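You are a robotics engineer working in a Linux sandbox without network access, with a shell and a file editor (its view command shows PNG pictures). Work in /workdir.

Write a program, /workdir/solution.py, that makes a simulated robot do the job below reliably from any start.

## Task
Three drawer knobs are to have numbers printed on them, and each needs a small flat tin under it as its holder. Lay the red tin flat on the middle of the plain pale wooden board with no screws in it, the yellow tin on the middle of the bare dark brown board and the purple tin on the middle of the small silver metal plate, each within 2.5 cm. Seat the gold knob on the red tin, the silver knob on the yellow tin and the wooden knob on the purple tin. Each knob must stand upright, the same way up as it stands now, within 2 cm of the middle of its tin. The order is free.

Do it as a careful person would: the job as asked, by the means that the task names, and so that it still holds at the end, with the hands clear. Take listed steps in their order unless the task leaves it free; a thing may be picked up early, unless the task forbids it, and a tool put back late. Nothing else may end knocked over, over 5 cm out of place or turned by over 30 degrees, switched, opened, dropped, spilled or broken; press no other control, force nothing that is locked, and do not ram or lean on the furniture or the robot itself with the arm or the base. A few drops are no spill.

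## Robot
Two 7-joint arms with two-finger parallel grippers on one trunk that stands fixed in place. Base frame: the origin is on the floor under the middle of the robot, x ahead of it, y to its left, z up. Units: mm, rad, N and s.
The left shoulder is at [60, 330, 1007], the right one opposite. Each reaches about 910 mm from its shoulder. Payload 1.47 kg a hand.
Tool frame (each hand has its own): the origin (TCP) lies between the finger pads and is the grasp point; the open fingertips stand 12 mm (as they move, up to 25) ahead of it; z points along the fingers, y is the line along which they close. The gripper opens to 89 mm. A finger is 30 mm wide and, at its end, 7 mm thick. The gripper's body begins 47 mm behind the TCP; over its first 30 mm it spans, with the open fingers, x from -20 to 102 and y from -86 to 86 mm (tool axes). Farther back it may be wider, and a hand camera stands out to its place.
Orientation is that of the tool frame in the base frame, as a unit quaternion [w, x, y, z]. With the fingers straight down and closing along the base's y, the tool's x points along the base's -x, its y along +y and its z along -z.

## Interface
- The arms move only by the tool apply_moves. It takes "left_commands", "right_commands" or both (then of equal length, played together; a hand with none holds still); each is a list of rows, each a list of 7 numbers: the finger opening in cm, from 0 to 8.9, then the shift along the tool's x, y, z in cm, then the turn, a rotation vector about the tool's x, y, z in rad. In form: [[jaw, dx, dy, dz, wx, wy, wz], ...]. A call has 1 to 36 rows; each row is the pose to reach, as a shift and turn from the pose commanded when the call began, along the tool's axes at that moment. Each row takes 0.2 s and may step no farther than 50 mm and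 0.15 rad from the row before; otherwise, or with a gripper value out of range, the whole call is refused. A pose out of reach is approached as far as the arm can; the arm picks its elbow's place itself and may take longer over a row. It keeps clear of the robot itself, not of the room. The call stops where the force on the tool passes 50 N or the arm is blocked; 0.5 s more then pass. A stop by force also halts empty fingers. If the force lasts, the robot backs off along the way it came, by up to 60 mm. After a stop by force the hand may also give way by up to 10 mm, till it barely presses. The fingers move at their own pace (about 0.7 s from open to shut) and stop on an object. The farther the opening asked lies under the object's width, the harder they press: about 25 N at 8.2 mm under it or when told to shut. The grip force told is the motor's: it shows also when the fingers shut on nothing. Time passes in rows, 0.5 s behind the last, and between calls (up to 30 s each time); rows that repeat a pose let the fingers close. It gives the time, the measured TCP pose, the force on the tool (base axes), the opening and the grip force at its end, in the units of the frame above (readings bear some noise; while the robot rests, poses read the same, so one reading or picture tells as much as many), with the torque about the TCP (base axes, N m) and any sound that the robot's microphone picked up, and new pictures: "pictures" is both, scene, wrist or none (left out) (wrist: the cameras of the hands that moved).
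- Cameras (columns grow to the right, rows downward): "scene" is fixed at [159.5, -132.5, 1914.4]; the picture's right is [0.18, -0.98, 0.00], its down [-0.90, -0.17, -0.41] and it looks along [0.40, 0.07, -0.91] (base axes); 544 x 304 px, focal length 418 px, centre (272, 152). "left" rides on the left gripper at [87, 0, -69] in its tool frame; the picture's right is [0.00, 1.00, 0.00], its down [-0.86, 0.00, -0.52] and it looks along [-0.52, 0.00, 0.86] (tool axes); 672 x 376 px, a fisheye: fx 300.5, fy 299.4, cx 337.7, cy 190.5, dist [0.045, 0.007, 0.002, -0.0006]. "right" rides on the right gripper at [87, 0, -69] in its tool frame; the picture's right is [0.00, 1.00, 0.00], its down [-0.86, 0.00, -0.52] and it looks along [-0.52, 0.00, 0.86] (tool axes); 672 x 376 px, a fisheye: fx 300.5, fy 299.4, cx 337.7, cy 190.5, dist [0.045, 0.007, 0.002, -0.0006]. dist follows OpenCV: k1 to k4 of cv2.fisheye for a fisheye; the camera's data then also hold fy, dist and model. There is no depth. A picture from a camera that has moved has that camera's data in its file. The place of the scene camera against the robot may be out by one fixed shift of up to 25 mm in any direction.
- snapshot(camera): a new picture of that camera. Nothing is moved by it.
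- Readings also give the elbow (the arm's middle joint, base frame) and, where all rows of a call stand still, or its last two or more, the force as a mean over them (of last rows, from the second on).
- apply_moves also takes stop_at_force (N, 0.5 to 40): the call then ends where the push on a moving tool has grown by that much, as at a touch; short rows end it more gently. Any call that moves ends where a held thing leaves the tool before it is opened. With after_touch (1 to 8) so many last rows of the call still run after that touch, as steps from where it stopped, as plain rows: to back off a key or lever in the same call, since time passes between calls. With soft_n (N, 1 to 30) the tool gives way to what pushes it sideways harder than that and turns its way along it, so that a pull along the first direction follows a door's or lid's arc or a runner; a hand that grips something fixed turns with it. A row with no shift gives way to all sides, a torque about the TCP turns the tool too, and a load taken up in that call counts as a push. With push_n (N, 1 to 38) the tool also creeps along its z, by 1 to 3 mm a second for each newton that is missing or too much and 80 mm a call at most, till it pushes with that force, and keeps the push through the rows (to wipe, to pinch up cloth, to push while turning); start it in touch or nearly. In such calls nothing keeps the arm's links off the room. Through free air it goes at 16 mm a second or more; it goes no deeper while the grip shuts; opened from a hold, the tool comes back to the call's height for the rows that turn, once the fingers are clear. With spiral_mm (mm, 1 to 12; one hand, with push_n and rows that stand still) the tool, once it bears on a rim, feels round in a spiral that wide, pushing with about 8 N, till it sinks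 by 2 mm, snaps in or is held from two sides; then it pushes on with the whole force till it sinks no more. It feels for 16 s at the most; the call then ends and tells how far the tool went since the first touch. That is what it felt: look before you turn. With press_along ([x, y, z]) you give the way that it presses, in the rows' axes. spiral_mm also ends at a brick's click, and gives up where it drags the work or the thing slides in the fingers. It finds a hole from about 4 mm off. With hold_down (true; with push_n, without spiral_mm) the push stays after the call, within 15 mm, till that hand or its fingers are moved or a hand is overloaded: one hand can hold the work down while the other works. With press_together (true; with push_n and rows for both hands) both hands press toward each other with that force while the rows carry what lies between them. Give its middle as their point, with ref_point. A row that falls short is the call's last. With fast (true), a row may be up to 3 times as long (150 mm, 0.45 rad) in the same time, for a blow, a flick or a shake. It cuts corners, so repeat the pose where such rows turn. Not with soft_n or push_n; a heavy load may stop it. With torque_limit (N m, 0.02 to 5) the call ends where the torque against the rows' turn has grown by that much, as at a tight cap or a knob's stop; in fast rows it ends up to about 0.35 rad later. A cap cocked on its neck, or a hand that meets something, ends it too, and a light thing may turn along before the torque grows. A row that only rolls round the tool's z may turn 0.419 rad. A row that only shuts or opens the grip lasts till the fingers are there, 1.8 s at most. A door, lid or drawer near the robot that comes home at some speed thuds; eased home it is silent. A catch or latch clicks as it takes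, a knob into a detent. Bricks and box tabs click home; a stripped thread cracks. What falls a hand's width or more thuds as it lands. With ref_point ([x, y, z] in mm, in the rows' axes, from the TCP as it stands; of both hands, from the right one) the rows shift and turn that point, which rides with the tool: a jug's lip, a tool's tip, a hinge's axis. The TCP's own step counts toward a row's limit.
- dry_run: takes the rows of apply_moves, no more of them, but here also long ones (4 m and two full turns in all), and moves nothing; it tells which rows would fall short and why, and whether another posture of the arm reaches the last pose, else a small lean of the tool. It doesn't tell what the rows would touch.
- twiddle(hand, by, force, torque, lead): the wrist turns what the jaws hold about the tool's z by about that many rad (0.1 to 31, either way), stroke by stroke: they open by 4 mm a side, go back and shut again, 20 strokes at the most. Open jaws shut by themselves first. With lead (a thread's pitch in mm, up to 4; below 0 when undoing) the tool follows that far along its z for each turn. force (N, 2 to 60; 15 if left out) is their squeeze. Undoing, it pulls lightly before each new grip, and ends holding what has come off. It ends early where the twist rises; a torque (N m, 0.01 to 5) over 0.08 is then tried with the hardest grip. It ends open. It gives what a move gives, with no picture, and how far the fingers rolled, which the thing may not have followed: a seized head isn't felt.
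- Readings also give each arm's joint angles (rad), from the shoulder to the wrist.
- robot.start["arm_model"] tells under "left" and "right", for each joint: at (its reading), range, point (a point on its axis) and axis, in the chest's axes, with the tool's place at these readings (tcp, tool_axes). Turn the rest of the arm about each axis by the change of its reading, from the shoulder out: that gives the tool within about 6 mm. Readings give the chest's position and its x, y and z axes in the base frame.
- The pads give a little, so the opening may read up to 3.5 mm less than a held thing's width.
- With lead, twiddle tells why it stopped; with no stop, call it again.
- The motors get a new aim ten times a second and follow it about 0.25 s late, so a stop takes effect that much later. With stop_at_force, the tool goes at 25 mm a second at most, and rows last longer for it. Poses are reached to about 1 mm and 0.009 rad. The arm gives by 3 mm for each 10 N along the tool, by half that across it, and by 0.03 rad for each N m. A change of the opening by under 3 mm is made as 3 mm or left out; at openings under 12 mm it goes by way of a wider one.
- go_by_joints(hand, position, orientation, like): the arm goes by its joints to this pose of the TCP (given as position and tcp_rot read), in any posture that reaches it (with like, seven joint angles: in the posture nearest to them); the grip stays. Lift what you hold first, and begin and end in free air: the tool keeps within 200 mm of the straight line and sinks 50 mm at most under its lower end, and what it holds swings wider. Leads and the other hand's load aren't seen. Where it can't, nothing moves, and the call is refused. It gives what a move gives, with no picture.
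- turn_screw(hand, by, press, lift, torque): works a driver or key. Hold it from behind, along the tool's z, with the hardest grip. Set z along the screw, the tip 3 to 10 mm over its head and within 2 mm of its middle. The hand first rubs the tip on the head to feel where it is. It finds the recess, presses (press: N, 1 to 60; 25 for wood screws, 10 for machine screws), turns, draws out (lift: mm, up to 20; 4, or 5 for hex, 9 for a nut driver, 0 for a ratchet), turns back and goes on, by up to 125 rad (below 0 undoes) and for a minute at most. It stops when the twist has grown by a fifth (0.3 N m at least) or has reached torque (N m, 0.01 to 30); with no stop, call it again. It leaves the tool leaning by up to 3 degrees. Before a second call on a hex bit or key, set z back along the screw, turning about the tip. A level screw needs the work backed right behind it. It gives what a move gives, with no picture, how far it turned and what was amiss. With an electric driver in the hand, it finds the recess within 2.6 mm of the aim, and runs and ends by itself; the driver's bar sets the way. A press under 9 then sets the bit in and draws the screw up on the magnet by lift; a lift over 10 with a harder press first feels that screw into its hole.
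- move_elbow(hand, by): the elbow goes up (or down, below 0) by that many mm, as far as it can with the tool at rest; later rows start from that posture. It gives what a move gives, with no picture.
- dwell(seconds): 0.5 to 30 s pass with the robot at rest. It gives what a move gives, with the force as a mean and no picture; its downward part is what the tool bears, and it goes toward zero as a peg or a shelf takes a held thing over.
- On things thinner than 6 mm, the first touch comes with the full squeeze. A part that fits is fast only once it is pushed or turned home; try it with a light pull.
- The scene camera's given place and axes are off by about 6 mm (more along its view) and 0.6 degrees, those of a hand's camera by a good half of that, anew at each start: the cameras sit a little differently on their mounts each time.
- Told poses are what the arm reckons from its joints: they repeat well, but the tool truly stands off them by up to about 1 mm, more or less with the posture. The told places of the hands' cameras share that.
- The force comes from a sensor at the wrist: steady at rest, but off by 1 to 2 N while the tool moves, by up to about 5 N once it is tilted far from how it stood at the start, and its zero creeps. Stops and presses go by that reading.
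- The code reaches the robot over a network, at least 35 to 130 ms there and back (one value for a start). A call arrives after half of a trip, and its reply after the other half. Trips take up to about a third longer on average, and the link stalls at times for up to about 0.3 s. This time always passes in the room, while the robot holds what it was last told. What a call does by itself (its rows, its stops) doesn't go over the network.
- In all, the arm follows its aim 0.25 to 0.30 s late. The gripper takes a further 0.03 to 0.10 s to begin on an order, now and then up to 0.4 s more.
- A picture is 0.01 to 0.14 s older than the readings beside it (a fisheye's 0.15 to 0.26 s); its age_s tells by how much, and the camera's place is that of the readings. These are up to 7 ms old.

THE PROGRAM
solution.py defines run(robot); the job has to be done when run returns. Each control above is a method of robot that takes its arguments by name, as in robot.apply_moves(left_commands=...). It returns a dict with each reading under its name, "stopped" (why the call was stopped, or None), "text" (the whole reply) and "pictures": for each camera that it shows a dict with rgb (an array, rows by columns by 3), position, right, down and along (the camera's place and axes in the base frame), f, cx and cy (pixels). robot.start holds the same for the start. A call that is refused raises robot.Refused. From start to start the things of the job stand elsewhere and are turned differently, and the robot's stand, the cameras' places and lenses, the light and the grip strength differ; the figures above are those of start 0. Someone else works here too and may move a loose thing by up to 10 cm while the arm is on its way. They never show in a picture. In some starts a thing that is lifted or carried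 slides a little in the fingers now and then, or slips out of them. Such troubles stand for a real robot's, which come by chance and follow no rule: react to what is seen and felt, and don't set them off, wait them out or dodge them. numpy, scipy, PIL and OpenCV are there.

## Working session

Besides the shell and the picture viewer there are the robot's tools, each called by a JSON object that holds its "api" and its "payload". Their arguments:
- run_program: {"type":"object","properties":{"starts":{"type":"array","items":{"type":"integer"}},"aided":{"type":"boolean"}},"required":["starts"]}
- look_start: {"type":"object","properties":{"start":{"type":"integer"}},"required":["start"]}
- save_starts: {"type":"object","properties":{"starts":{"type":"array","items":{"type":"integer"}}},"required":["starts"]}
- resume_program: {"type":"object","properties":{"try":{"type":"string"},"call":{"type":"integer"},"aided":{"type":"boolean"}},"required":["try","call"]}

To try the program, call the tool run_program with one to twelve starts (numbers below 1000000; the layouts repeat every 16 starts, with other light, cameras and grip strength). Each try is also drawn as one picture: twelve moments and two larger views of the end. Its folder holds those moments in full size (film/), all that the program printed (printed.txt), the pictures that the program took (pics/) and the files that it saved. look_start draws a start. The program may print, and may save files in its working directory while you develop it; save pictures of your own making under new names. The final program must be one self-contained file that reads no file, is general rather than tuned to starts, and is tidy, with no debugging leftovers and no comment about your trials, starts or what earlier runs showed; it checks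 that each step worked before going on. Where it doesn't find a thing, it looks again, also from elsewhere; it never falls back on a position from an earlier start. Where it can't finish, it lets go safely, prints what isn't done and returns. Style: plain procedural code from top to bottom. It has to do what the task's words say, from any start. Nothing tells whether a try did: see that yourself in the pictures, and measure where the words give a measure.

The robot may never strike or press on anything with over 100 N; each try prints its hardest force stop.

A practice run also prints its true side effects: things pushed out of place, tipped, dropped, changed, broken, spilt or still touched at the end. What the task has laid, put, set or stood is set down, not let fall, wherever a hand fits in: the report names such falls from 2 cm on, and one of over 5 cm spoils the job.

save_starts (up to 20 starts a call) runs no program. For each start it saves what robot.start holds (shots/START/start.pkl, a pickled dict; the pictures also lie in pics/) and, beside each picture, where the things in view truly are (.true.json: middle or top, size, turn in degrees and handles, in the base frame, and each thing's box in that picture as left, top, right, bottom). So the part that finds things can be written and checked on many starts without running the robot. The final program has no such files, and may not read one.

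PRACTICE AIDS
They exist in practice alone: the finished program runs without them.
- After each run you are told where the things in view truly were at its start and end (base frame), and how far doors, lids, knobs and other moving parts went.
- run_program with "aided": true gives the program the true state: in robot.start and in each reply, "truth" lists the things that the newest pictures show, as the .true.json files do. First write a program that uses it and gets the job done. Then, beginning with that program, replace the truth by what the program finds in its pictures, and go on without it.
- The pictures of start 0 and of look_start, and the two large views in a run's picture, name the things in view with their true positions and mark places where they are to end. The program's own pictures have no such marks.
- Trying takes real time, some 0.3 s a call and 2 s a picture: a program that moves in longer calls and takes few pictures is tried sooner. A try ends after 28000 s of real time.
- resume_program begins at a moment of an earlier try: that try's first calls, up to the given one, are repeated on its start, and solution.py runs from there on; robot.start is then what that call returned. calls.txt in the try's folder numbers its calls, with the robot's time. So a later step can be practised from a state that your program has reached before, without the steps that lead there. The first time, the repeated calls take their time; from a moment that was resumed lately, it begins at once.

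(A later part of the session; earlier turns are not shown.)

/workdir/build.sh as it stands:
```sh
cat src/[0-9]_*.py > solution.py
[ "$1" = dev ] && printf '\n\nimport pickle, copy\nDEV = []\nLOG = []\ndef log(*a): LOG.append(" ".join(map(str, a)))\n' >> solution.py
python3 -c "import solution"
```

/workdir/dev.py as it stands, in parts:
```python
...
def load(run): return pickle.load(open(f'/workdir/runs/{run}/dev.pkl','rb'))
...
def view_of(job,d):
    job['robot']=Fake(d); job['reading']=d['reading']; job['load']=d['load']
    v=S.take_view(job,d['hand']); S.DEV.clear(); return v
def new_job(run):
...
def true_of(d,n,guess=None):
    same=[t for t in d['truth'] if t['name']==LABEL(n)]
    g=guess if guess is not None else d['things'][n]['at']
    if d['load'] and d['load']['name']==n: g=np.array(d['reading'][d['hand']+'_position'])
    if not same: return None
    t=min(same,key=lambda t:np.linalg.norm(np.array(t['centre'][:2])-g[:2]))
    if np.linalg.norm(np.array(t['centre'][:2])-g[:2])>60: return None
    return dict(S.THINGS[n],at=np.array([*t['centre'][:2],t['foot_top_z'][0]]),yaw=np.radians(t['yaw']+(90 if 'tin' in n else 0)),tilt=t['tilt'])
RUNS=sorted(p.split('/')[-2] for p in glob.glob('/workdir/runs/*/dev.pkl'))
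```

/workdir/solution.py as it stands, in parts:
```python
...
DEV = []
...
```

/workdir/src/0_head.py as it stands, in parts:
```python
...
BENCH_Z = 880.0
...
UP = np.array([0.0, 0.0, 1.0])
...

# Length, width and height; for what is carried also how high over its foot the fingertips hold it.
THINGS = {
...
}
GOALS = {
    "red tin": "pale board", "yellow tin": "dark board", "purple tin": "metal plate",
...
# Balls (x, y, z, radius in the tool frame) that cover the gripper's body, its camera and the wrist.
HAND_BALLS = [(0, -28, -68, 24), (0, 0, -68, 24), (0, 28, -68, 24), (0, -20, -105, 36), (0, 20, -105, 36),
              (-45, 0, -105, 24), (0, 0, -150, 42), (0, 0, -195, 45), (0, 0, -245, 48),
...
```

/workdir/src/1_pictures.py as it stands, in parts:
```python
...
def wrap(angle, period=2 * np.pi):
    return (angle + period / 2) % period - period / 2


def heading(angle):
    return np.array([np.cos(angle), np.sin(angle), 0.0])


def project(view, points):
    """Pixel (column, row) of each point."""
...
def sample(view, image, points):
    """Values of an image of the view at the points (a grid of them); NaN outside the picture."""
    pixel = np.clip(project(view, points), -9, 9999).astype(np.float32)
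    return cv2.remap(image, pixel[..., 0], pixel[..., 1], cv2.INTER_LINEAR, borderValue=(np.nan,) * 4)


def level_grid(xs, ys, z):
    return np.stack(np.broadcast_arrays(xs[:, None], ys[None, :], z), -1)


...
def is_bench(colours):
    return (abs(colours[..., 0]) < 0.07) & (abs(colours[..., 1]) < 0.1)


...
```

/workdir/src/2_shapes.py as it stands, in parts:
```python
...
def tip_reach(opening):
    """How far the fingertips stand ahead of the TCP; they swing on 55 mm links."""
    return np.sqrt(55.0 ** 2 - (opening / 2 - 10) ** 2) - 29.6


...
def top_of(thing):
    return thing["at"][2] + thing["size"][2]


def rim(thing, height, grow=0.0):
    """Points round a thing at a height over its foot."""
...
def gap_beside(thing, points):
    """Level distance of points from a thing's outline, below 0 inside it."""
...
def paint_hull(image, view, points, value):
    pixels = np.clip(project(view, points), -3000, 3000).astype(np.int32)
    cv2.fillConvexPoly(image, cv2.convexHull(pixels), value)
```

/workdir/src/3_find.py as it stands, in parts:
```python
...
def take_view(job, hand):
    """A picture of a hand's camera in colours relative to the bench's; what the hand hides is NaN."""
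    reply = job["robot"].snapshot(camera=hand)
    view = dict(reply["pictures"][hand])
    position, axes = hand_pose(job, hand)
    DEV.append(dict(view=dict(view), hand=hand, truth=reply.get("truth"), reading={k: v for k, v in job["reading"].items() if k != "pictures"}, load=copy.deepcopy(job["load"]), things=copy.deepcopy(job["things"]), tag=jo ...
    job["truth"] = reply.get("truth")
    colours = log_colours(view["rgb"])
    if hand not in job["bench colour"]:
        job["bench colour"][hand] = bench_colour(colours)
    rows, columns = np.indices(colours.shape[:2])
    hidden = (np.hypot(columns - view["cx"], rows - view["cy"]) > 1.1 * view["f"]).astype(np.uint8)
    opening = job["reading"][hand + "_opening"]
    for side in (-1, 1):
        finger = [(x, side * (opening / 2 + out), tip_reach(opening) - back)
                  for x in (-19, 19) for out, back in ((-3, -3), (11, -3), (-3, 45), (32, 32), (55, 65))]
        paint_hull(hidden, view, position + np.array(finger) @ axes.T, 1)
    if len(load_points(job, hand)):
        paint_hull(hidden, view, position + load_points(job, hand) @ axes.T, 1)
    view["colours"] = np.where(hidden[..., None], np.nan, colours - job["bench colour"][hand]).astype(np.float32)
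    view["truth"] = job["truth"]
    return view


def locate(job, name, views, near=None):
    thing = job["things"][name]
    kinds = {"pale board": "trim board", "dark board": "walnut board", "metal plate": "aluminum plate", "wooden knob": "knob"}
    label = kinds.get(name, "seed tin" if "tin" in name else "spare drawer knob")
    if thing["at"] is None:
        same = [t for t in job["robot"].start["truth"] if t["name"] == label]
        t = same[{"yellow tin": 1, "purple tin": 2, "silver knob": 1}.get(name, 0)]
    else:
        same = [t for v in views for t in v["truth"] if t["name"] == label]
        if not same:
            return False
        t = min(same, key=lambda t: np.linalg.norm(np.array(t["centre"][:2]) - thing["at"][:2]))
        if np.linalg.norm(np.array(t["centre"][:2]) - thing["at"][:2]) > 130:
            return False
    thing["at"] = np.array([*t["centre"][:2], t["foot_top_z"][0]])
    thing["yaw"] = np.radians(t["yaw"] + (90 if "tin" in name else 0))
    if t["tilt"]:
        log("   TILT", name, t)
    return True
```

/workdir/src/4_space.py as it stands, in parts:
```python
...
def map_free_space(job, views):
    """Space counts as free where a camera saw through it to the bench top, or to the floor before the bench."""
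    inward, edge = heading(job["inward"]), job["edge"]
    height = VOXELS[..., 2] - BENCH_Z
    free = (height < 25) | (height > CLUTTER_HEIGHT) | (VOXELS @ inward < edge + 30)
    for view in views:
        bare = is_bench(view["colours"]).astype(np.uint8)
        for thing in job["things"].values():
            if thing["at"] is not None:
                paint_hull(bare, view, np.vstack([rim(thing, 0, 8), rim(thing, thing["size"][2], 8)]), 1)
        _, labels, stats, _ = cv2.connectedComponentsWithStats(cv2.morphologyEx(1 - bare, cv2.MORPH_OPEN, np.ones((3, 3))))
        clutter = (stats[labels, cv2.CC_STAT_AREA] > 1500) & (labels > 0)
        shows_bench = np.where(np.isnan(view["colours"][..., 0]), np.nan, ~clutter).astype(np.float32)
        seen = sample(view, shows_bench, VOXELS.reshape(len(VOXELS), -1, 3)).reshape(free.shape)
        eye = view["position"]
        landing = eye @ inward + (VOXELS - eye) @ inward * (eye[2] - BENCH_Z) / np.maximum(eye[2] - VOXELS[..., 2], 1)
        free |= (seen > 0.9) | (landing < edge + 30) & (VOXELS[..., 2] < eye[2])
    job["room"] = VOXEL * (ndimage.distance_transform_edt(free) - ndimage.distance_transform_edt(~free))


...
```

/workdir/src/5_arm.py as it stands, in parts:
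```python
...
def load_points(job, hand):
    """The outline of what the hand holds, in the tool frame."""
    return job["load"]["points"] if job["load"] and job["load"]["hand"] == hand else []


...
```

```bash
cd /workdir; cp src/3_find.py aided_find.py; python3 - <<'E'
s=open('src/0_head.py').read()
a=s.index('# Length, width'); b=s.index('GOALS =')
s=s[:a]+'''# A colour is three ramps (0, 1, 1, 0 at these values) over redness, yellowness and brightness against the bench's.
PALE = ((-0.07, -0.025, 0.06, 0.12), (-0.25, -0.17, -0.10, 0.0), (-0.9, -0.5, 8, 9))
BROWN = ((-0.14, -0.08, 0.08, 0.16), (-0.48, -0.38, -0.23, -0.08), (-9, -8, -0.3, 0.0))
GREY = ((-0.42, -0.32, -0.19, -0.04), (-0.68, -0.56, -0.34, -0.1), (-1.0, -0.65, 8, 9))
RED = ((0.15, 0.5, 8, 9), (-0.75, -0.6, -0.1, 0.1), (-9, -8, 8, 9))
YELLOW = ((-0.16, -0.09, 0.2, 0.3), (0.08, 0.5, 8, 9), (-1.0, -0.6, 8, 9))
GOLD = ((-0.16, -0.09, 0.25, 0.35), (0.05, 0.35, 8, 9), (-9, -8, 8, 9))
PURPLE = ((-0.22, -0.08, 0.3, 0.45), (-9, -8, -0.75, -0.45), (-9, -8, 8, 9))

# size: length, width, height. parts: the pieces that show the colour, each as two (height, share of the size).
# tips: how high over its foot the fingertips hold it. held: a knob's width there.
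TIN = dict(kind="tin", size=(62, 46, 14), parts=[((2, 1), (13, 1))], tips=2.5)
METAL_KNOB = dict(kind="knob", size=(33, 33, 29), tips=13.0, held=21.0)
THINGS = {
    "pale board": dict(kind="board", size=(220, 100, 30), colour=PALE, parts=[((2, 1), (30, 1))]),
    "dark board": dict(kind="board", size=(180, 120, 25), colour=BROWN, parts=[((2, 1), (25, 1))]),
    "metal plate": dict(kind="board", size=(100, 60, 12), colour=GREY, parts=[((11, 1), (12, 1))]),
    "red tin": dict(TIN, colour=RED),
    "yellow tin": dict(TIN, colour=YELLOW),
    "purple tin": dict(TIN, colour=PURPLE),
    "gold knob": dict(METAL_KNOB, colour=GOLD, parts=[((2, 0.97), (9, 1)), ((17, 0.36), (29, 0.64))]),
    "silver knob": dict(METAL_KNOB, colour=GREY, parts=[((8, 0.97), (10, 0.97)), ((17, 0.36), (29, 0.64))]),
    "wooden knob": dict(kind="knob", size=(29.5, 29.5, 26), tips=4.0, held=29.5, colour=PALE, parts=[((16, 1), (24, 1))]),
}
'''+s[b:]
s=s.replace('[(0, -28, -68, 24), (0, 0, -68, 24), (0, 28, -68, 24),','[(0, -26, -72, 32), (0, 0, -72, 32), (0, 26, -72, 32),')
open('src/0_head.py','w').write(s)
s=open('src/1_pictures.py').read()
s=s.replace('''    return (abs(colours[..., 0]) < 0.07) & (abs(colours[..., 1]) < 0.1)
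''','''    return (abs(colours[..., 0]) < 0.07) & (abs(colours[..., 1] - colours[..., 0] - 0.03) < 0.1)


def likeness(colours, colour):
    """0 to 1 for each pixel: how well it has this colour."""
    ramps = [np.interp(colours[..., k], knots, (0, 1, 1, 0)) for k, knots in enumerate(colour)]
    return np.prod(ramps, axis=0).astype(np.float32)
''')
open('src/1_pictures.py','w').write(s)
s=open('src/3_find.py').read()
s=s[:s.index('    view["truth"] = job["truth"]')]+'''    return view


def template(thing, yaw, slant, cell, band):
    """Kernels for a thing seen along this slant: its inside, and the bands just inside and outside its outline."""
    half = int((np.hypot(*thing["size"][:2]) / 2 + band + np.linalg.norm(slant) * thing["size"][2]) / cell) + 2
    fine = np.zeros((6 * half + 3, 6 * half + 3), np.uint8)
    flat = rim(dict(thing, at=np.zeros(3), yaw=yaw), 0)[:, :2]
    for part in thing["parts"]:
        points = np.vstack([flat * share + slant * (height - 0.7 * thing["size"][2]) for height, share in part])
        cv2.fillConvexPoly(fine, cv2.convexHull(np.round(points[:, ::-1] * 3 / cell + 3 * half + 1).astype(np.int32)), 1)
    depth = (cv2.distanceTransform(fine, cv2.DIST_L2, 5) - cv2.distanceTransform(1 - fine, cv2.DIST_L2, 5)) * cell / 3
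    inside = (depth > 0) & (depth < (8 if thing["kind"] == "tin" else np.inf))
    masks = inside, (depth > 0) & (depth < band), (depth < 0) & (depth > -band)
    return [cv2.resize((mask / mask.sum() * 9).astype(np.float32), (2 * half + 1,) * 2, interpolation=cv2.INTER_AREA)
            for mask in masks]


def match(thing, views, maps, foot_z, centre, span, cell, yaws, bonus, slant=np.zeros(2)):
    """The best fit of a thing within span of the centre, as a dict with its place, score and quality."""
    count = int((span + thing["size"][0] * 0.6 + 30) / cell)
    steps = np.arange(-count, count + 1) * cell
    grid = level_grid(centre[0] + steps, centre[1] + steps, foot_z + 0.7 * thing["size"][2])
    total, weight = np.zeros((2, len(steps), len(steps)), np.float32)
    for view, likenesses in zip(views, maps):
        values = sample(view, likenesses, grid)
        nearness = np.isfinite(values) * (300 / np.linalg.norm(grid - view["position"], axis=-1)) ** 4
        total += np.nan_to_num(values) * nearness
        weight += nearness
    seen = (weight > 0).astype(np.float32)
    signed = (total / np.maximum(weight, 1e-9) - 0.5) * seen
    extra = np.where(np.linalg.norm((grid - centre)[..., :2], axis=-1) <= span, bonus(grid), -np.inf)
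    best = dict(score=-np.inf, quality=0.0)
    for yaw in yaws:
        inside, inner, outer = template(thing, yaw, slant, cell, 2 * cell + 2)
        contrast, fill = cv2.filter2D(signed, -1, inner - outer), cv2.filter2D(signed, -1, inside)
        score = contrast + 0.5 * np.minimum(fill, 0.2) + extra
        spot = np.unravel_index(score.argmax(), score.shape)
        if score[spot] > best["score"]:
            best = dict(score=score[spot], spot=spot, yaw=yaw, contrast=contrast[spot], fill=fill[spot], kernels=(inside, outer))
    if "spot" in best:
        shown = [cv2.filter2D(seen, -1, kernel)[best["spot"]] for kernel in best["kernels"]]
        best["quality"] = best["contrast"] / max(shown[1], 0.45) * min(1, 0.5 + best["fill"] / max(shown[0], 0.1) + 0.2)
        best["at"] = np.array([*grid[best["spot"]][:2], foot_z])
    return best


def locate(job, name, views, span=140):
    """Looks for a thing round its last place, or on all the bench's front strip; tells whether it was found."""
    thing, inward = job["things"][name], heading(job["inward"])
    ranks = ["board", "tin", "knob"]
    others = [other for other in job["things"].values() if other is not thing and other["at"] is not None
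              and not (job["load"] and other is job["things"][job["load"]["name"]])]
    supports = [other for other in others if ranks.index(other["kind"]) < ranks.index(thing["kind"])]
    maps = [likeness(view["colours"], thing["colour"]) for view in views]
    last = thing["at"]
    if last is not None:
        for other in others:
            if other["at"][2] > last[2] + 5 and gap_beside(thing, other["at"]) < 0:
                for view, likenesses in zip(views, maps):
                    paint_hull(likenesses, view, np.vstack([rim(other, 0, 3), rim(other, other["size"][2], 3)]), np.nan)
    centre, span = (inward * (job["edge"] + 150), 650) if last is None or span is None else (last, span)

    def bonus_on(foot_z):
        def bonus(grid):
            fits = abs(grid @ inward - job["edge"] - 160) < 190
            borne = np.full(fits.shape, foot_z == BENCH_Z)
            for support in supports:
                gap = gap_beside(support, grid)
                borne |= (gap < 3) & (abs(top_of(support) - foot_z) < 1)
                fits &= (gap > -3) | (top_of(support) < foot_z + 1)
            stay = 0 if last is None else 0.04 * np.exp(-np.linalg.norm((grid - last)[..., :2], axis=-1) / 15)
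            return np.where(fits & borne, stay, -np.inf)
        return bonus

    cell, turn = {"board": (4.0, 4), "tin": (2.0, 10), "knob": (2.0, 180)}[thing["kind"]]
    fits = []
    for foot_z in {BENCH_Z} | {top_of(s) for s in supports if gap_beside(s, centre) < span}:
        fit = match(thing, views, maps, foot_z, centre, span, cell, np.radians(np.arange(0, 180, turn)), bonus_on(foot_z))
        if "at" not in fit:
            continue
        nearest = np.argsort([np.linalg.norm(view["position"] - fit["at"]) for view in views])[:2]
        yaws = [0.0] if thing["kind"] == "knob" else fit["yaw"] + np.radians(np.linspace(-0.75, 0.75, 9) * turn)
        for k in nearest:
            ray = fit["at"] + UP * 0.7 * thing["size"][2] - views[k]["position"]
            fits.append(match(thing, [views[k]], [maps[k]], foot_z, fit["at"], 14, cell / 2.5, yaws, bonus_on(foot_z), -ray[:2] / ray[2]))
    best = max(fits, key=lambda fit: fit["score"], default=dict(quality=0.0))
    thing["quality"] = best["quality"]
    if best["quality"] < 0.4:
        return False
    thing["at"], thing["yaw"] = best["at"], best["yaw"]
    return True
'''
open('src/3_find.py','w').write(s)
E
sh build.sh dev; cat > test_find.py <<'E'
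from dev import *
import copy,time
np.set_printoptions(precision=1,suppress=True,linewidth=200)
runs=[r for r in RUNS if len(sys.argv)<2 or any(r.startswith(a) for a in sys.argv[1:])]
st={}
def rec(kind,n,ok,th,t,run,i,d=None):
    if t is None: print('no truth',run,i,n); return
    e=th['at']-t['at'] if ok else np.full(3,99.); ey=0 if t['kind']=='knob' else np.degrees(S.wrap(th['yaw']-t['yaw'],np.pi))
    st.setdefault((kind,n),[]).append((np.linalg.norm(e[:2]),abs(ey),th['quality']))
    if np.linalg.norm(e)>9 or abs(ey)>5 or th['quality']<.5: print(run,i,kind,n,e,round(ey),round(th['quality'],2))
for run in runs:
    D=load(run); job=new_job(run); V=[view_of(job,d) for d in D]
    job['load']=None; t0=time.time()
    for n in S.THINGS:
        ok=S.locate(job,n,V[:4]); t=[true_of(d,n,D[4]['things'][n]['at']) for d in D[:4]]; t=[x for x in t if x][0]
        rec('first',n,ok,job['things'][n],t,run,0)
    dt=time.time()-t0
    for i,d in enumerate(D):
        if d['tag'][0]=='survey': continue
        job['things']={n:dict(S.THINGS[n],at=t['at'],yaw=t['yaw']) for n,t in d['things'].items()}; job['load']=d['load']; n=d['tag'][1]
        t=true_of(d,n); ok=S.locate(job,n,[V[i]]); rec(d['tag'][0],n,ok,job['things'][n],t,run,i)
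    job['things']={n:dict(S.THINGS[n],at=t['at'],yaw=t['yaw']) for n,t in D[-1]['things'].items()}; job['load']=None
    for n in S.THINGS:
        t=[x for x in [true_of(d,n) for d in D[-4:]] if x][0]; ok=S.locate(job,n,V[-4:]); rec('last',n,ok,job['things'][n],t,run,-1)
print('survey time',dt)
for kind in ('first','pick','grip','place','check','last'):
    print(kind,'; '.join('%s e%.1f/%.1f y%.0f q%.2f'%(n,np.median(a[:,0]),a[:,0].max(),a[:,1].max(),a[:,2].min()) for n in S.THINGS if (kind,n) in st for a in [np.array(st[kind,n])]))
E
time python3 test_find.py 2>&1 | tail -50
```

```text
008_start11 -1 last wooden knob [3.2 5.6 0. ] 0 0.41
008_start2 0 first purple tin [99. 99. 99.] -1 0.39
008_start2 -1 last silver knob [0.  4.4 0. ] 0 0.5
008_start2 -1 last wooden knob [99. 99. 99.] 0 0.38
008_start21 0 first pale board [  1.2 -12.4   0. ] 0 0.49
008_start21 9 grip yellow tin [-8.8 -5.6  0. ] 1 0.41
008_start21 25 grip wooden knob [99. 99. 99.] 0 0.27
008_start21 -1 last pale board [  1.6 -10.4   0. ] 0 0.53
008_start23 0 first pale board [-2.2  1.2  0. ] -1 0.48
008_start23 0 first red tin [99. 99. 99.] -90 0.27
008_start23 0 first purple tin [99. 99. 99.] -15 0.35
008_start23 5 grip red tin [-0.4  2.8  0. ] 0 0.45
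008_start23 6 place pale board [0. 0. 0.] 1 0.49
008_start23 9 grip yellow tin [-5.6 -3.2  0. ] 0 0.47
008_start23 12 pick purple tin [99. 99. 99.] 0 0.39
008_start23 13 grip purple tin [99. 99. 99.] 0 0.28
008_start23 15 check purple tin [99. 99. 99.] 0 0.36
008_start23 25 grip wooden knob [ 47.6 -99.2  30. ] 0 0.42
008_start23 26 place purple tin [-2.8  0.8  0. ] 0 0.48
008_start23 -1 last pale board [-1.6  1.6  0. ] -1 0.45
008_start23 -1 last purple tin [99. 99. 99.] 0 0.34
008_start23 -1 last wooden knob [99. 99. 99.] 0 0.33
008_start30 0 first red tin [-5.   0.4  0. ] 2 0.41
008_start30 0 first wooden knob [99. 99. 99.] 0 0.34
008_start30 5 grip red tin [-3.2  0.8  0. ] 0 0.47
008_start30 9 grip yellow tin [-3.2  1.2  0. ] -1 0.49
008_start30 24 pick wooden knob [-1.2  3.2  0. ] 0 0.43
008_start30 25 grip wooden knob [-4.   5.2  0. ] 0 0.47
008_start30 -1 last wooden knob [0.4 0.4 0. ] 0 0.42
008_start6 0 first red tin [99. 99. 99.] -90 0.23
008_start6 0 first purple tin [ 1.9 -3.1  0. ] 0 0.47
008_start6 5 grip red tin [-5.6 -0.8  0. ] 2 0.41
008_start6 6 place pale board [99. 99. 99.] 0 0.33
008_start6 13 grip purple tin [-3.2 -0.8  0. ] 0 0.47
008_start6 -1 last purple tin [ 1.2 -1.2  0. ] 4 0.45
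008_start6 -1 last wooden knob [99. 99. 99.] 0 0.35
008_start8 0 first red tin [99. 99. 99.] -90 0.31
008_start8 0 first wooden knob [-1.3  2.9  0. ] 0 0.45
008_start8 5 grip red tin [-4.4 -2.8  0. ] -6 0.4
008_start8 6 place pale board [99. 99. 99.] 0 0.39
008_start8 13 grip purple tin [99. 99. 99.] 0 0.34
008_start8 25 grip wooden knob [99. 99. 99.] 0 0.32
008_start8 26 place purple tin [-2.   3.2  0. ] -1 0.5
survey time 18.656019687652588
first pale board e4.7/12.5 y1 q0.48; dark board e4.2/8.2 y2 q0.59; metal plate e4.2/6.2 y1 q0.75; red tin e140.0/140.0 y90 q0.23; yellow tin e4.1/6.4 y2 q0.52; purple tin e5.3/140.0 y15 q0.35; gold knob e4.0/5.5 y0 q0.61; silver knob e3.7/6.4 y0 q0.64; wooden knob e2.9/140.0 y0 q0.34
pick red tin e3.8/5.8 y2 q0.48; yellow tin e3.3/6.2 y2 q0.59; purple tin e3.2/140.0 y2 q0.39; gold knob e3.6/6.0 y0 q0.79; silver knob e2.9/5.4 y0 q0.78; wooden knob e3.0/4.9 y0 q0.43
grip red tin e5.2/140.0 y6 q0.31; yellow tin e3.8/10.4 y2 q0.41; purple tin e3.3/140.0 y1 q0.28; gold knob e3.4/6.6 y0 q0.70; silver knob e3.1/6.1 y0 q0.64; wooden knob e6.6/140.0 y0 q0.26
place pale board e5.4/140.0 y2 q0.33; dark board e4.7/8.2 y3 q0.56; metal plate e4.3/6.6 y1 q0.63; red tin e4.1/5.2 y1 q0.66; yellow tin e3.4/5.6 y1 q0.72; purple tin e2.9/5.1 y2 q0.48
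check red tin e3.0/5.2 y1 q0.62; yellow tin e3.4/4.9 y1 q0.65; purple tin e3.0/140.0 y1 q0.36; gold knob e3.4/7.1 y0 q0.59; silver knob e3.5/5.6 y0 q0.52; wooden knob e2.3/5.3 y0 q0.51
last pale board e4.3/10.5 y1 q0.45; dark board e5.1/8.0 y1 q0.55; metal plate e4.0/6.9 y1 q0.69; red tin e3.8/5.7 y2 q0.57; yellow tin e4.2/4.5 y3 q0.54; purple tin e3.3/140.0 y4 q0.34; gold knob e3.1/7.0 y0 q0.61; silver knob e3.7/4.4 y0 q0.50; wooden knob e140.0/140.0 y0 q0.28
real	4m22.676s
user	4m21.781s
sys	0m1.911s
```

```bash
cd /workdir
python3 - <<'E'
from dev import *
ims=[]
for run,i,n in (('008_start23',12,'purple tin'),('008_start30',24,'wooden knob'),('008_start6',1,'red tin'),('008_start6',6,'pale board'),('008_start21',25,'wooden knob'),('008_start23',28,'wooden knob')):
    D=load(run); job=new_job(run); [view_of(job,d) for d in D[:4]]; v=view_of(job,D[i])
    L=S.likeness(v['colours'],S.THINGS[n]['colour']); L=np.where(np.isnan(L)[...,None],[90,0,0],L[...,None]*255).astype(np.uint8)
    ims.append(np.hstack([v['rgb'][:,:,::-1],L]))
im=np.hstack([np.vstack(ims[:3]),np.vstack(ims[3:])])
cv2.imwrite('v/a.png',cv2.resize(im,None,fx=.6,fy=.6,interpolation=cv2.INTER_AREA))
E
```

```text
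(no output)
```

View /workdir/v/a.png

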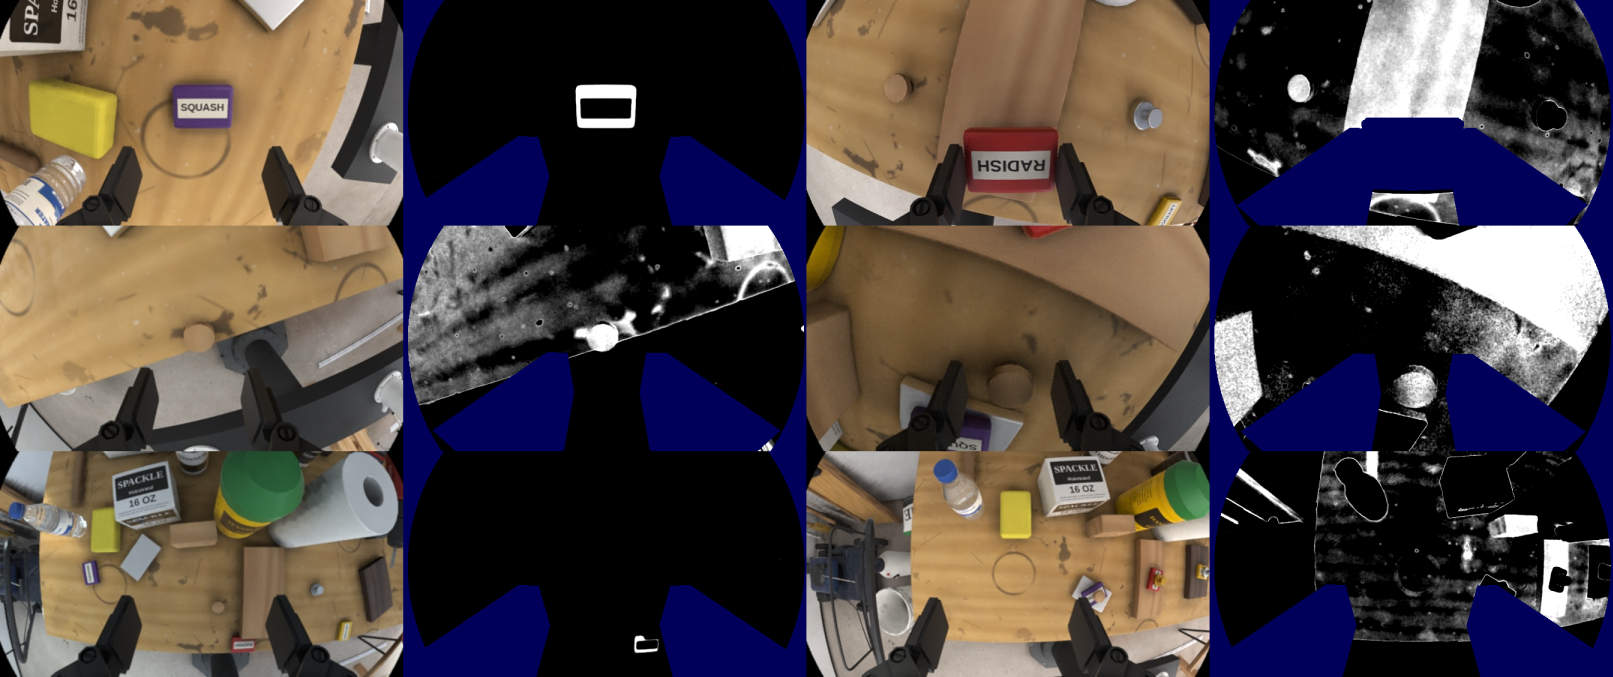

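```bash
cd /workdir; python3 - <<'E'
s=open('src/0_head.py').read()
s=s.replace('''# A colour is three ramps (0, 1, 1, 0 at these values) over redness, yellowness and brightness against the bench's.
PALE = ((-0.07, -0.025, 0.06, 0.12), (-0.25, -0.17, -0.10, 0.0), (-0.9, -0.5, 8, 9))''','''# A colour is a ramp (0, 1, 1, 0 at these values) for each of: redness, yellowness and brightness against
# the bench's and, to tell pale wood from stains, brightness against the surroundings.
PALE = ((-0.08, -0.035, 0.06, 0.12), (-0.28, -0.2, -0.09, -0.005), (-1.2, -0.8, 8, 9), (-0.27, -0.12, 8, 9))''')
s=s.replace('''TIN = dict(kind="tin", size=(62, 46, 14), parts=[((2, 1), (13, 1))], tips=2.5)''','''TIN = dict(kind="tin", size=(62, 46, 14), parts=[((2, 1), (13, 1))], label=(56, 28), tips=2.5)''')
open('src/0_head.py','w').write(s)
s=open('src/3_find.py').read()
a=s.index('    rows, columns = np.indices')
s=s[:a]+'''    colours -= job["bench colour"][hand]
    window = int(50 * view["f"] / 4 / max(view["position"][2] - BENCH_Z, 100)) * 2 + 1
    surround = cv2.resize(ndimage.median_filter(colours[::4, ::4, 2], window), colours.shape[1::-1])
    rows, columns = np.indices(surround.shape)
    hidden = (np.hypot(columns - view["cx"], rows - view["cy"]) > 1.1 * view["f"]).astype(np.uint8)
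    opening = job["reading"][hand + "_opening"]
    for side in (-1, 1):
        for piece in (((-2, -2), (10, -2), (-2, 48), (17, 48)), ((4, 34), (24, 34), (15, 70), (52, 70))):
            corners = [(x, side * (opening / 2 + out), tip_reach(opening) - back) for x in (-18, 18) for out, back in piece]
            paint_hull(hidden, view, position + np.array(corners) @ axes.T, 1)
    if len(load_points(job, hand)):
        paint_hull(hidden, view, position + load_points(job, hand) @ axes.T, 1)
    view["colours"] = np.dstack([colours, colours[..., 2] - surround])
    view["colours"][hidden > 0] = np.nan
    return view


def template(thing, yaw, slant, cell):
    """Kernels for a thing seen along this slant: its inside, and the bands just inside and outside its outline."""
    band, height = 2 * cell + 2, thing["size"][2]
    half = int((np.hypot(*thing["size"][:2]) / 2 + band + np.linalg.norm(slant) * height) / cell) + 2

    def draw(size, levels):
        flat = rim(dict(thing, size=(*size[:2], height), at=np.zeros(3), yaw=yaw), 0)[:, :2]
        points = np.vstack([flat * share + slant * (level - 0.7 * height) for level, share in levels])
        corners = cv2.convexHull(np.round(points[:, ::-1] * 3 / cell + 3 * half + 1).astype(np.int32))
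        return cv2.fillConvexPoly(np.zeros((6 * half + 3,) * 2, np.uint8), corners, 1)

    shape = np.max([draw(thing["size"], part) for part in thing["parts"]], axis=0)
    depth = (cv2.distanceTransform(shape, cv2.DIST_L2, 5) - cv2.distanceTransform(1 - shape, cv2.DIST_L2, 5)) * cell / 3
    inside = shape > (draw(thing["label"], [(height, 1)]) if "label" in thing else 0)
    masks = inside, inside & (depth < band), (depth < 0) & (depth > -band)
    return [cv2.resize((mask * 9 / mask.sum()).astype(np.float32), (2 * half + 1,) * 2, interpolation=cv2.INTER_AREA)
            for mask in masks]


def match(thing, sights, centre, spans, cell, yaws, bonus, slant=np.zeros(2)):
    """The best fit of a thing with its foot within spans (x, y) of the centre; sights are (view, likeness) pairs."""
    counts = ((np.array(spans) + thing["size"][0] * 0.6 + 25) / cell).astype(int)
    xs, ys = (np.arange(-count, count + 1) * cell for count in counts)
    grid = level_grid(centre[0] + xs, centre[1] + ys, centre[2] + 0.7 * thing["size"][2])
    total, weight = np.zeros((2, len(xs), len(ys)), np.float32)
    for view, likenesses in sights:
        values = sample(view, likenesses, grid)
        nearness = np.isfinite(values) * (300 / np.linalg.norm(grid - view["position"], axis=-1)) ** 6
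        total += np.nan_to_num(values) * nearness
        weight += nearness
    seen = (weight > 0).astype(np.float32)
    signed = (total / np.maximum(weight, 1e-12) - 0.5) * seen
    extra = np.where((abs(xs)[:, None] <= spans[0]) & (abs(ys) <= spans[1]), bonus(grid, centre[2]), -9.0)
    fits = []
    for yaw in yaws:
        inside, inner, outer = template(thing, yaw, slant, cell)
        score = cv2.filter2D(signed, -1, inner - outer + 0.4 * inside) + extra
        spot = np.unravel_index(score.argmax(), score.shape)
        fits.append((score[spot], spot, yaw))
    score, spot, yaw = max(fits)
    fill, inner, outer, shown_inside, shown_inner, shown_outer = (
        cv2.filter2D(image, -1, kernel)[spot] for image in (signed, seen) for kernel in template(thing, yaw, slant, cell))
    contrast = inner / max(shown_inner, 0.3) - outer / max(shown_outer, 0.3)
    quality = min(contrast, 0.5 + fill / max(shown_inside, 0.1)) if score > -5 else 0.0
    return dict(score=score, quality=quality, at=np.array([*grid[spot][:2], centre[2]]), yaw=yaw)


def locate(job, name, views, span=140):
    """Looks for a thing round its last place or, with no span, all along the bench; tells whether it was found."""
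    thing, inward = job["things"][name], heading(job["inward"])
    last = thing["at"]
    others = [other for key, other in job["things"].items()
              if key != name and other["at"] is not None and not (job["load"] and key == job["load"]["name"])]
    supports = [other for other in others if KINDS.index(other["kind"]) < KINDS.index(thing["kind"])]
    sights = [(view, likeness(view["colours"], thing["colour"])) for view in views]
    for other in others:
        if last is not None and other["at"][2] > last[2] + 5 and gap_beside(thing, other["at"]) < 0:
            for view, likenesses in sights:
                paint_hull(likenesses, view, np.vstack([rim(other, 0, 3), rim(other, other["size"][2], 3)]), np.nan)

    def bonus(grid, foot_z):
        possible = abs(grid @ inward - job["edge"] - 160) < 185
        borne = foot_z == BENCH_Z
        for support in supports:
            gap = gap_beside(support, grid)
            borne = borne | (gap < 3) & (abs(top_of(support) - foot_z) < 1)
            possible &= (gap > -3) | (top_of(support) < foot_z + 1)
        stay = 0 if last is None else 0.04 * np.exp(-np.linalg.norm((grid - last)[..., :2], axis=-1) / 15)
        return np.where(possible & borne, stay, -9.0)

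    if last is None or span is None:
        middle, spans = inward * (job["edge"] + 160), 185 * abs(inward[:2]) + 600 * abs(inward[1::-1])
    else:
        middle, spans = last, (span, span)
    areas = [(np.array([*middle[:2], BENCH_Z]), spans)]
    areas += [(np.array([*s["at"][:2], top_of(s)]), (0.6 * s["size"][0],) * 2) for s in supports if gap_beside(s, middle) < max(spans)]
    cell, turn = {"board": (4.0, 4), "tin": (2.5, 12), "knob": (2.0, 180)}[thing["kind"]]
    fits = []
    for centre, spans in areas:
        rough = match(thing, sights, centre, spans, cell, np.radians(np.arange(0, 180, turn)), bonus)
        yaws = [0.0] if thing["kind"] == "knob" else rough["yaw"] + np.radians(np.linspace(-0.75, 0.75, 9) * turn)
        for sight in sorted(sights, key=lambda pair: np.linalg.norm(pair[0]["position"] - rough["at"]))[:2]:
            ray = rough["at"] + UP * 0.7 * thing["size"][2] - sight[0]["position"]
            if rough["quality"] > 0.15:
                fits.append(match(thing, [sight], rough["at"], (14, 14), cell / 2.5, yaws, bonus, -ray[:2] / ray[2]))
    best = max(fits, key=lambda fit: fit["score"], default=dict(quality=0.0))
    thing["quality"] = best["quality"]
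    if best["quality"] < 0.35:
        return False
    thing["at"], thing["yaw"] = best["at"], best["yaw"]
    return True
'''
open('src/3_find.py','w').write(s)
s=open('src/0_head.py').read()
s=s.replace('GOALS = {','KINDS = ["board", "tin", "knob"]\nGOALS = {')
open('src/0_head.py','w').write(s)
s=open('src/4_space.py').read()
s=s.replace('is_bench(view["colours"]).astype','is_bench(view["colours"]).astype')
E
sh build.sh dev; time python3 test_find.py 2>&1 | tail -30; python3 - <<'E'
from dev import *
np.set_printoptions(precision=1,suppress=True,linewidth=200)
rows=[]
for run in RUNS:
    D=load(run); job=new_job(run); V=[view_of(job,d) for d in D]
    for h in ('left','right'):
        E=[]
        for d,v in zip(D,V):
            if d['hand']==h and d['tag'][0] in('pick','check'):
                job['things']={n:dict(S.THINGS[n],at=t['at'],yaw=t['yaw']) for n,t in d['things'].items()}; job['load']=None; n=d['tag'][1]
                t=true_of(d,n)
                if S.locate(job,n,[v],span=20):
                    a=job['things'][n]['at']+S.UP*t['size'][2]*.7; b=t['at']+S.UP*t['size'][2]*.7
                    E.append([*(S.project(v,a)-S.project(v,b))*np.linalg.norm(b-v['position'])/300])
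        ims=[d['view']['rgb'].max(2) for d in D if d['hand']==h and d['reading'][h+'_opening']>88]
        if not E: continue
        m=np.max(ims,0); dark=cv2.morphologyEx((m<75).astype(np.uint8),cv2.MORPH_OPEN,np.ones((3,3)))
        tips=[]
        for c0,c1 in((170,260),(415,505)):
            r,c=np.nonzero(dark[200:290,c0:c1]); k=r<r.min()+25; tips+=[c[k].mean()+c0,r[k].mean()+200]
        rows.append([*np.mean(E,0),*np.std(E,0),*tips])
R=np.array(rows); np.save('cal.npy',R)
u=(R[:,4]+R[:,6])/2; v=(R[:,5]+R[:,7])/2; w=R[:,6]-R[:,4]
print(np.c_[R[:,:4],u,v,w,R[:,5]-R[:,7]])
for y,X in((R[:,0],[u]),(R[:,1],[v]),(R[:,1],[v,w])):
    A=np.c_[np.array(X).T,np.ones(len(y))]; c=np.linalg.lstsq(A,y,rcond=None)[0]; print(c.tolist(),y.std(),(A@c-y).std())
E
```

```text
008_start21 25 grip wooden knob [ 0.4 -2.   0. ] 0 0.38
008_start23 0 first pale board [-4.2  7.6  0. ] 1 0.5
008_start23 0 first red tin [5.5 0.  0. ] 1 0.38
008_start23 0 first purple tin [-0.5 -0.5  0. ] -1 0.47
008_start23 12 pick purple tin [-1.  1.  0.] 1 0.44
008_start23 13 grip purple tin [-4.5  1.5  0. ] -1 0.4
008_start23 15 check purple tin [0. 2. 0.] 0 0.42
008_start23 25 grip wooden knob [99. 99. 99.] 0 0.34
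008_start23 -1 last purple tin [-0.4  0.4  0. ] 0 0.46
008_start23 -1 last wooden knob [ 5.6 -1.4  0. ] 0 0.4
008_start30 0 first wooden knob [-6.6  5.   0. ] 0 0.43
008_start30 25 grip wooden knob [99. 99. 99.] 0 0.32
008_start6 0 first pale board [-5.7  7.   0. ] 1 0.58
008_start6 0 first red tin [ 4.4 -4.6  0. ] 1 0.38
008_start6 6 place pale board [-16.8   0.8   0. ] -3 0.39
008_start6 -1 last pale board [-8.8  5.6  0. ] -1 0.55
008_start6 -1 last wooden knob [ 0.5 -4.   0. ] 0 0.46
008_start8 0 first red tin [-0.6 -1.5  0. ] -1 0.44
008_start8 0 first wooden knob [-1.3  2.2  0. ] 0 0.49
008_start8 5 grip red tin [-1.5 -2.5  0. ] 1 0.48
008_start8 6 place pale board [-8.  0.  0.] -3 0.37
008_start8 13 grip purple tin [-4. -1.  0.] 1 0.43
008_start8 25 grip wooden knob [99. 99. 99.] 0 0.34
survey time 2.903528928756714
first pale board e6.5/9.5 y1 q0.50; dark board e4.6/9.2 y1 q0.58; metal plate e4.5/5.8 y1 q0.75; red tin e4.5/6.8 y3 q0.38; yellow tin e3.9/6.3 y2 q0.58; purple tin e4.7/6.0 y1 q0.46; gold knob e4.0/5.3 y0 q0.61; silver knob e3.6/4.9 y0 q0.64; wooden knob e2.7/8.3 y0 q0.43
pick red tin e3.8/6.5 y1 q0.53; yellow tin e3.5/7.1 y2 q0.64; purple tin e2.9/7.0 y2 q0.44; gold knob e3.6/6.0 y0 q0.79; silver knob e2.9/5.4 y0 q0.78; wooden knob e3.0/5.2 y0 q0.50
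grip red tin e4.1/7.2 y1 q0.43; yellow tin e5.0/10.8 y2 q0.55; purple tin e4.1/7.2 y2 q0.40; gold knob e3.4/6.6 y0 q0.69; silver knob e3.1/6.1 y0 q0.62; wooden knob e4.3/140.0 y0 q0.30
place pale board e5.4/16.8 y3 q0.37; dark board e5.1/8.2 y3 q0.51; metal plate e4.3/6.6 y1 q0.59; red tin e4.6/5.6 y1 q0.71; yellow tin e3.0/5.8 y2 q0.74; purple tin e3.0/5.7 y3 q0.54
check red tin e3.0/5.0 y1 q0.64; yellow tin e3.5/5.1 y1 q0.69; purple tin e2.5/6.5 y2 q0.42; gold knob e3.4/7.1 y0 q0.59; silver knob e3.5/5.6 y0 q0.52; wooden knob e2.8/5.3 y0 q0.50
last pale board e5.6/10.4 y1 q0.52; dark board e4.3/8.8 y1 q0.54; metal plate e4.0/6.9 y1 q0.75; red tin e4.0/5.9 y1 q0.62; yellow tin e4.0/4.6 y2 q0.61; purple tin e2.4/4.7 y4 q0.46; gold knob e3.4/6.5 y0 q0.60; silver knob e3.7/4.4 y0 q0.49; wooden knob e4.0/5.8 y0 q0.35
[[ -3.3  -3.    0.5   1.5 331.9 250.9 257.1   0.3]
 [ -0.8  -2.3   0.4   0.1 337.9 253.4 264.2   0.9]
 [ -0.6  -2.3   0.7   0.6 338.  250.9 261.    1.9]
 [ -1.5   2.1   0.2   0.8 332.4 265.6 263.7  -0.8]
 [ -1.1  -2.7   0.7   1.1 336.4 255.4 267.   -0.8]
 [  0.4  -2.8   0.4   0.1 335.5 251.4 258.7  -1.1]
 [ -4.6  -2.3   1.2   0.4 328.3 251.5 262.8   1.1]
 [  0.9  -3.5   0.3   0.6 338.2 253.5 278.7   1.2]
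 [  2.8   4.6   0.5   1.2 344.9 266.3 253.3   0.8]
 [ -0.5   0.7   0.9   1.6 335.9 258.4 248.4   0.8]
 [ -2.1   2.1   0.2   0.5 332.6 263.3 255.3  -0.9]
 [ -3.1   1.3   0.7   1.1 332.2 266.4 276.9  -0.6]
 [ -1.3   3.1   0.7   0.4 336.4 267.7 256.   -0.2]
 [  0.7  -0.3   1.2   1.  339.  254.3 258.1   1. ]
 [  0.1   2.9   0.6   0.4 340.5 267.1 271.1   2. ]
 [ -1.2   2.7   1.1   0.7 337.5 259.8 247.5   0.1]
 [  2.9  -2.1   0.4   0.7 343.6 255.8 280.4   1.9]]
[0.433235310939586, -146.5386663467196] 1.9299086169803266 0.7154291333348645
[0.3787612908210784, -97.9594274879541] 2.5941412522027814 1.089283763388921
[0.37277030965967684, -0.09353229811825131, -71.87193104849986] 2.5941412522027814 0.6216173097641094
real	2m9.314s
user	2m8.244s
sys	0m1.438s
```

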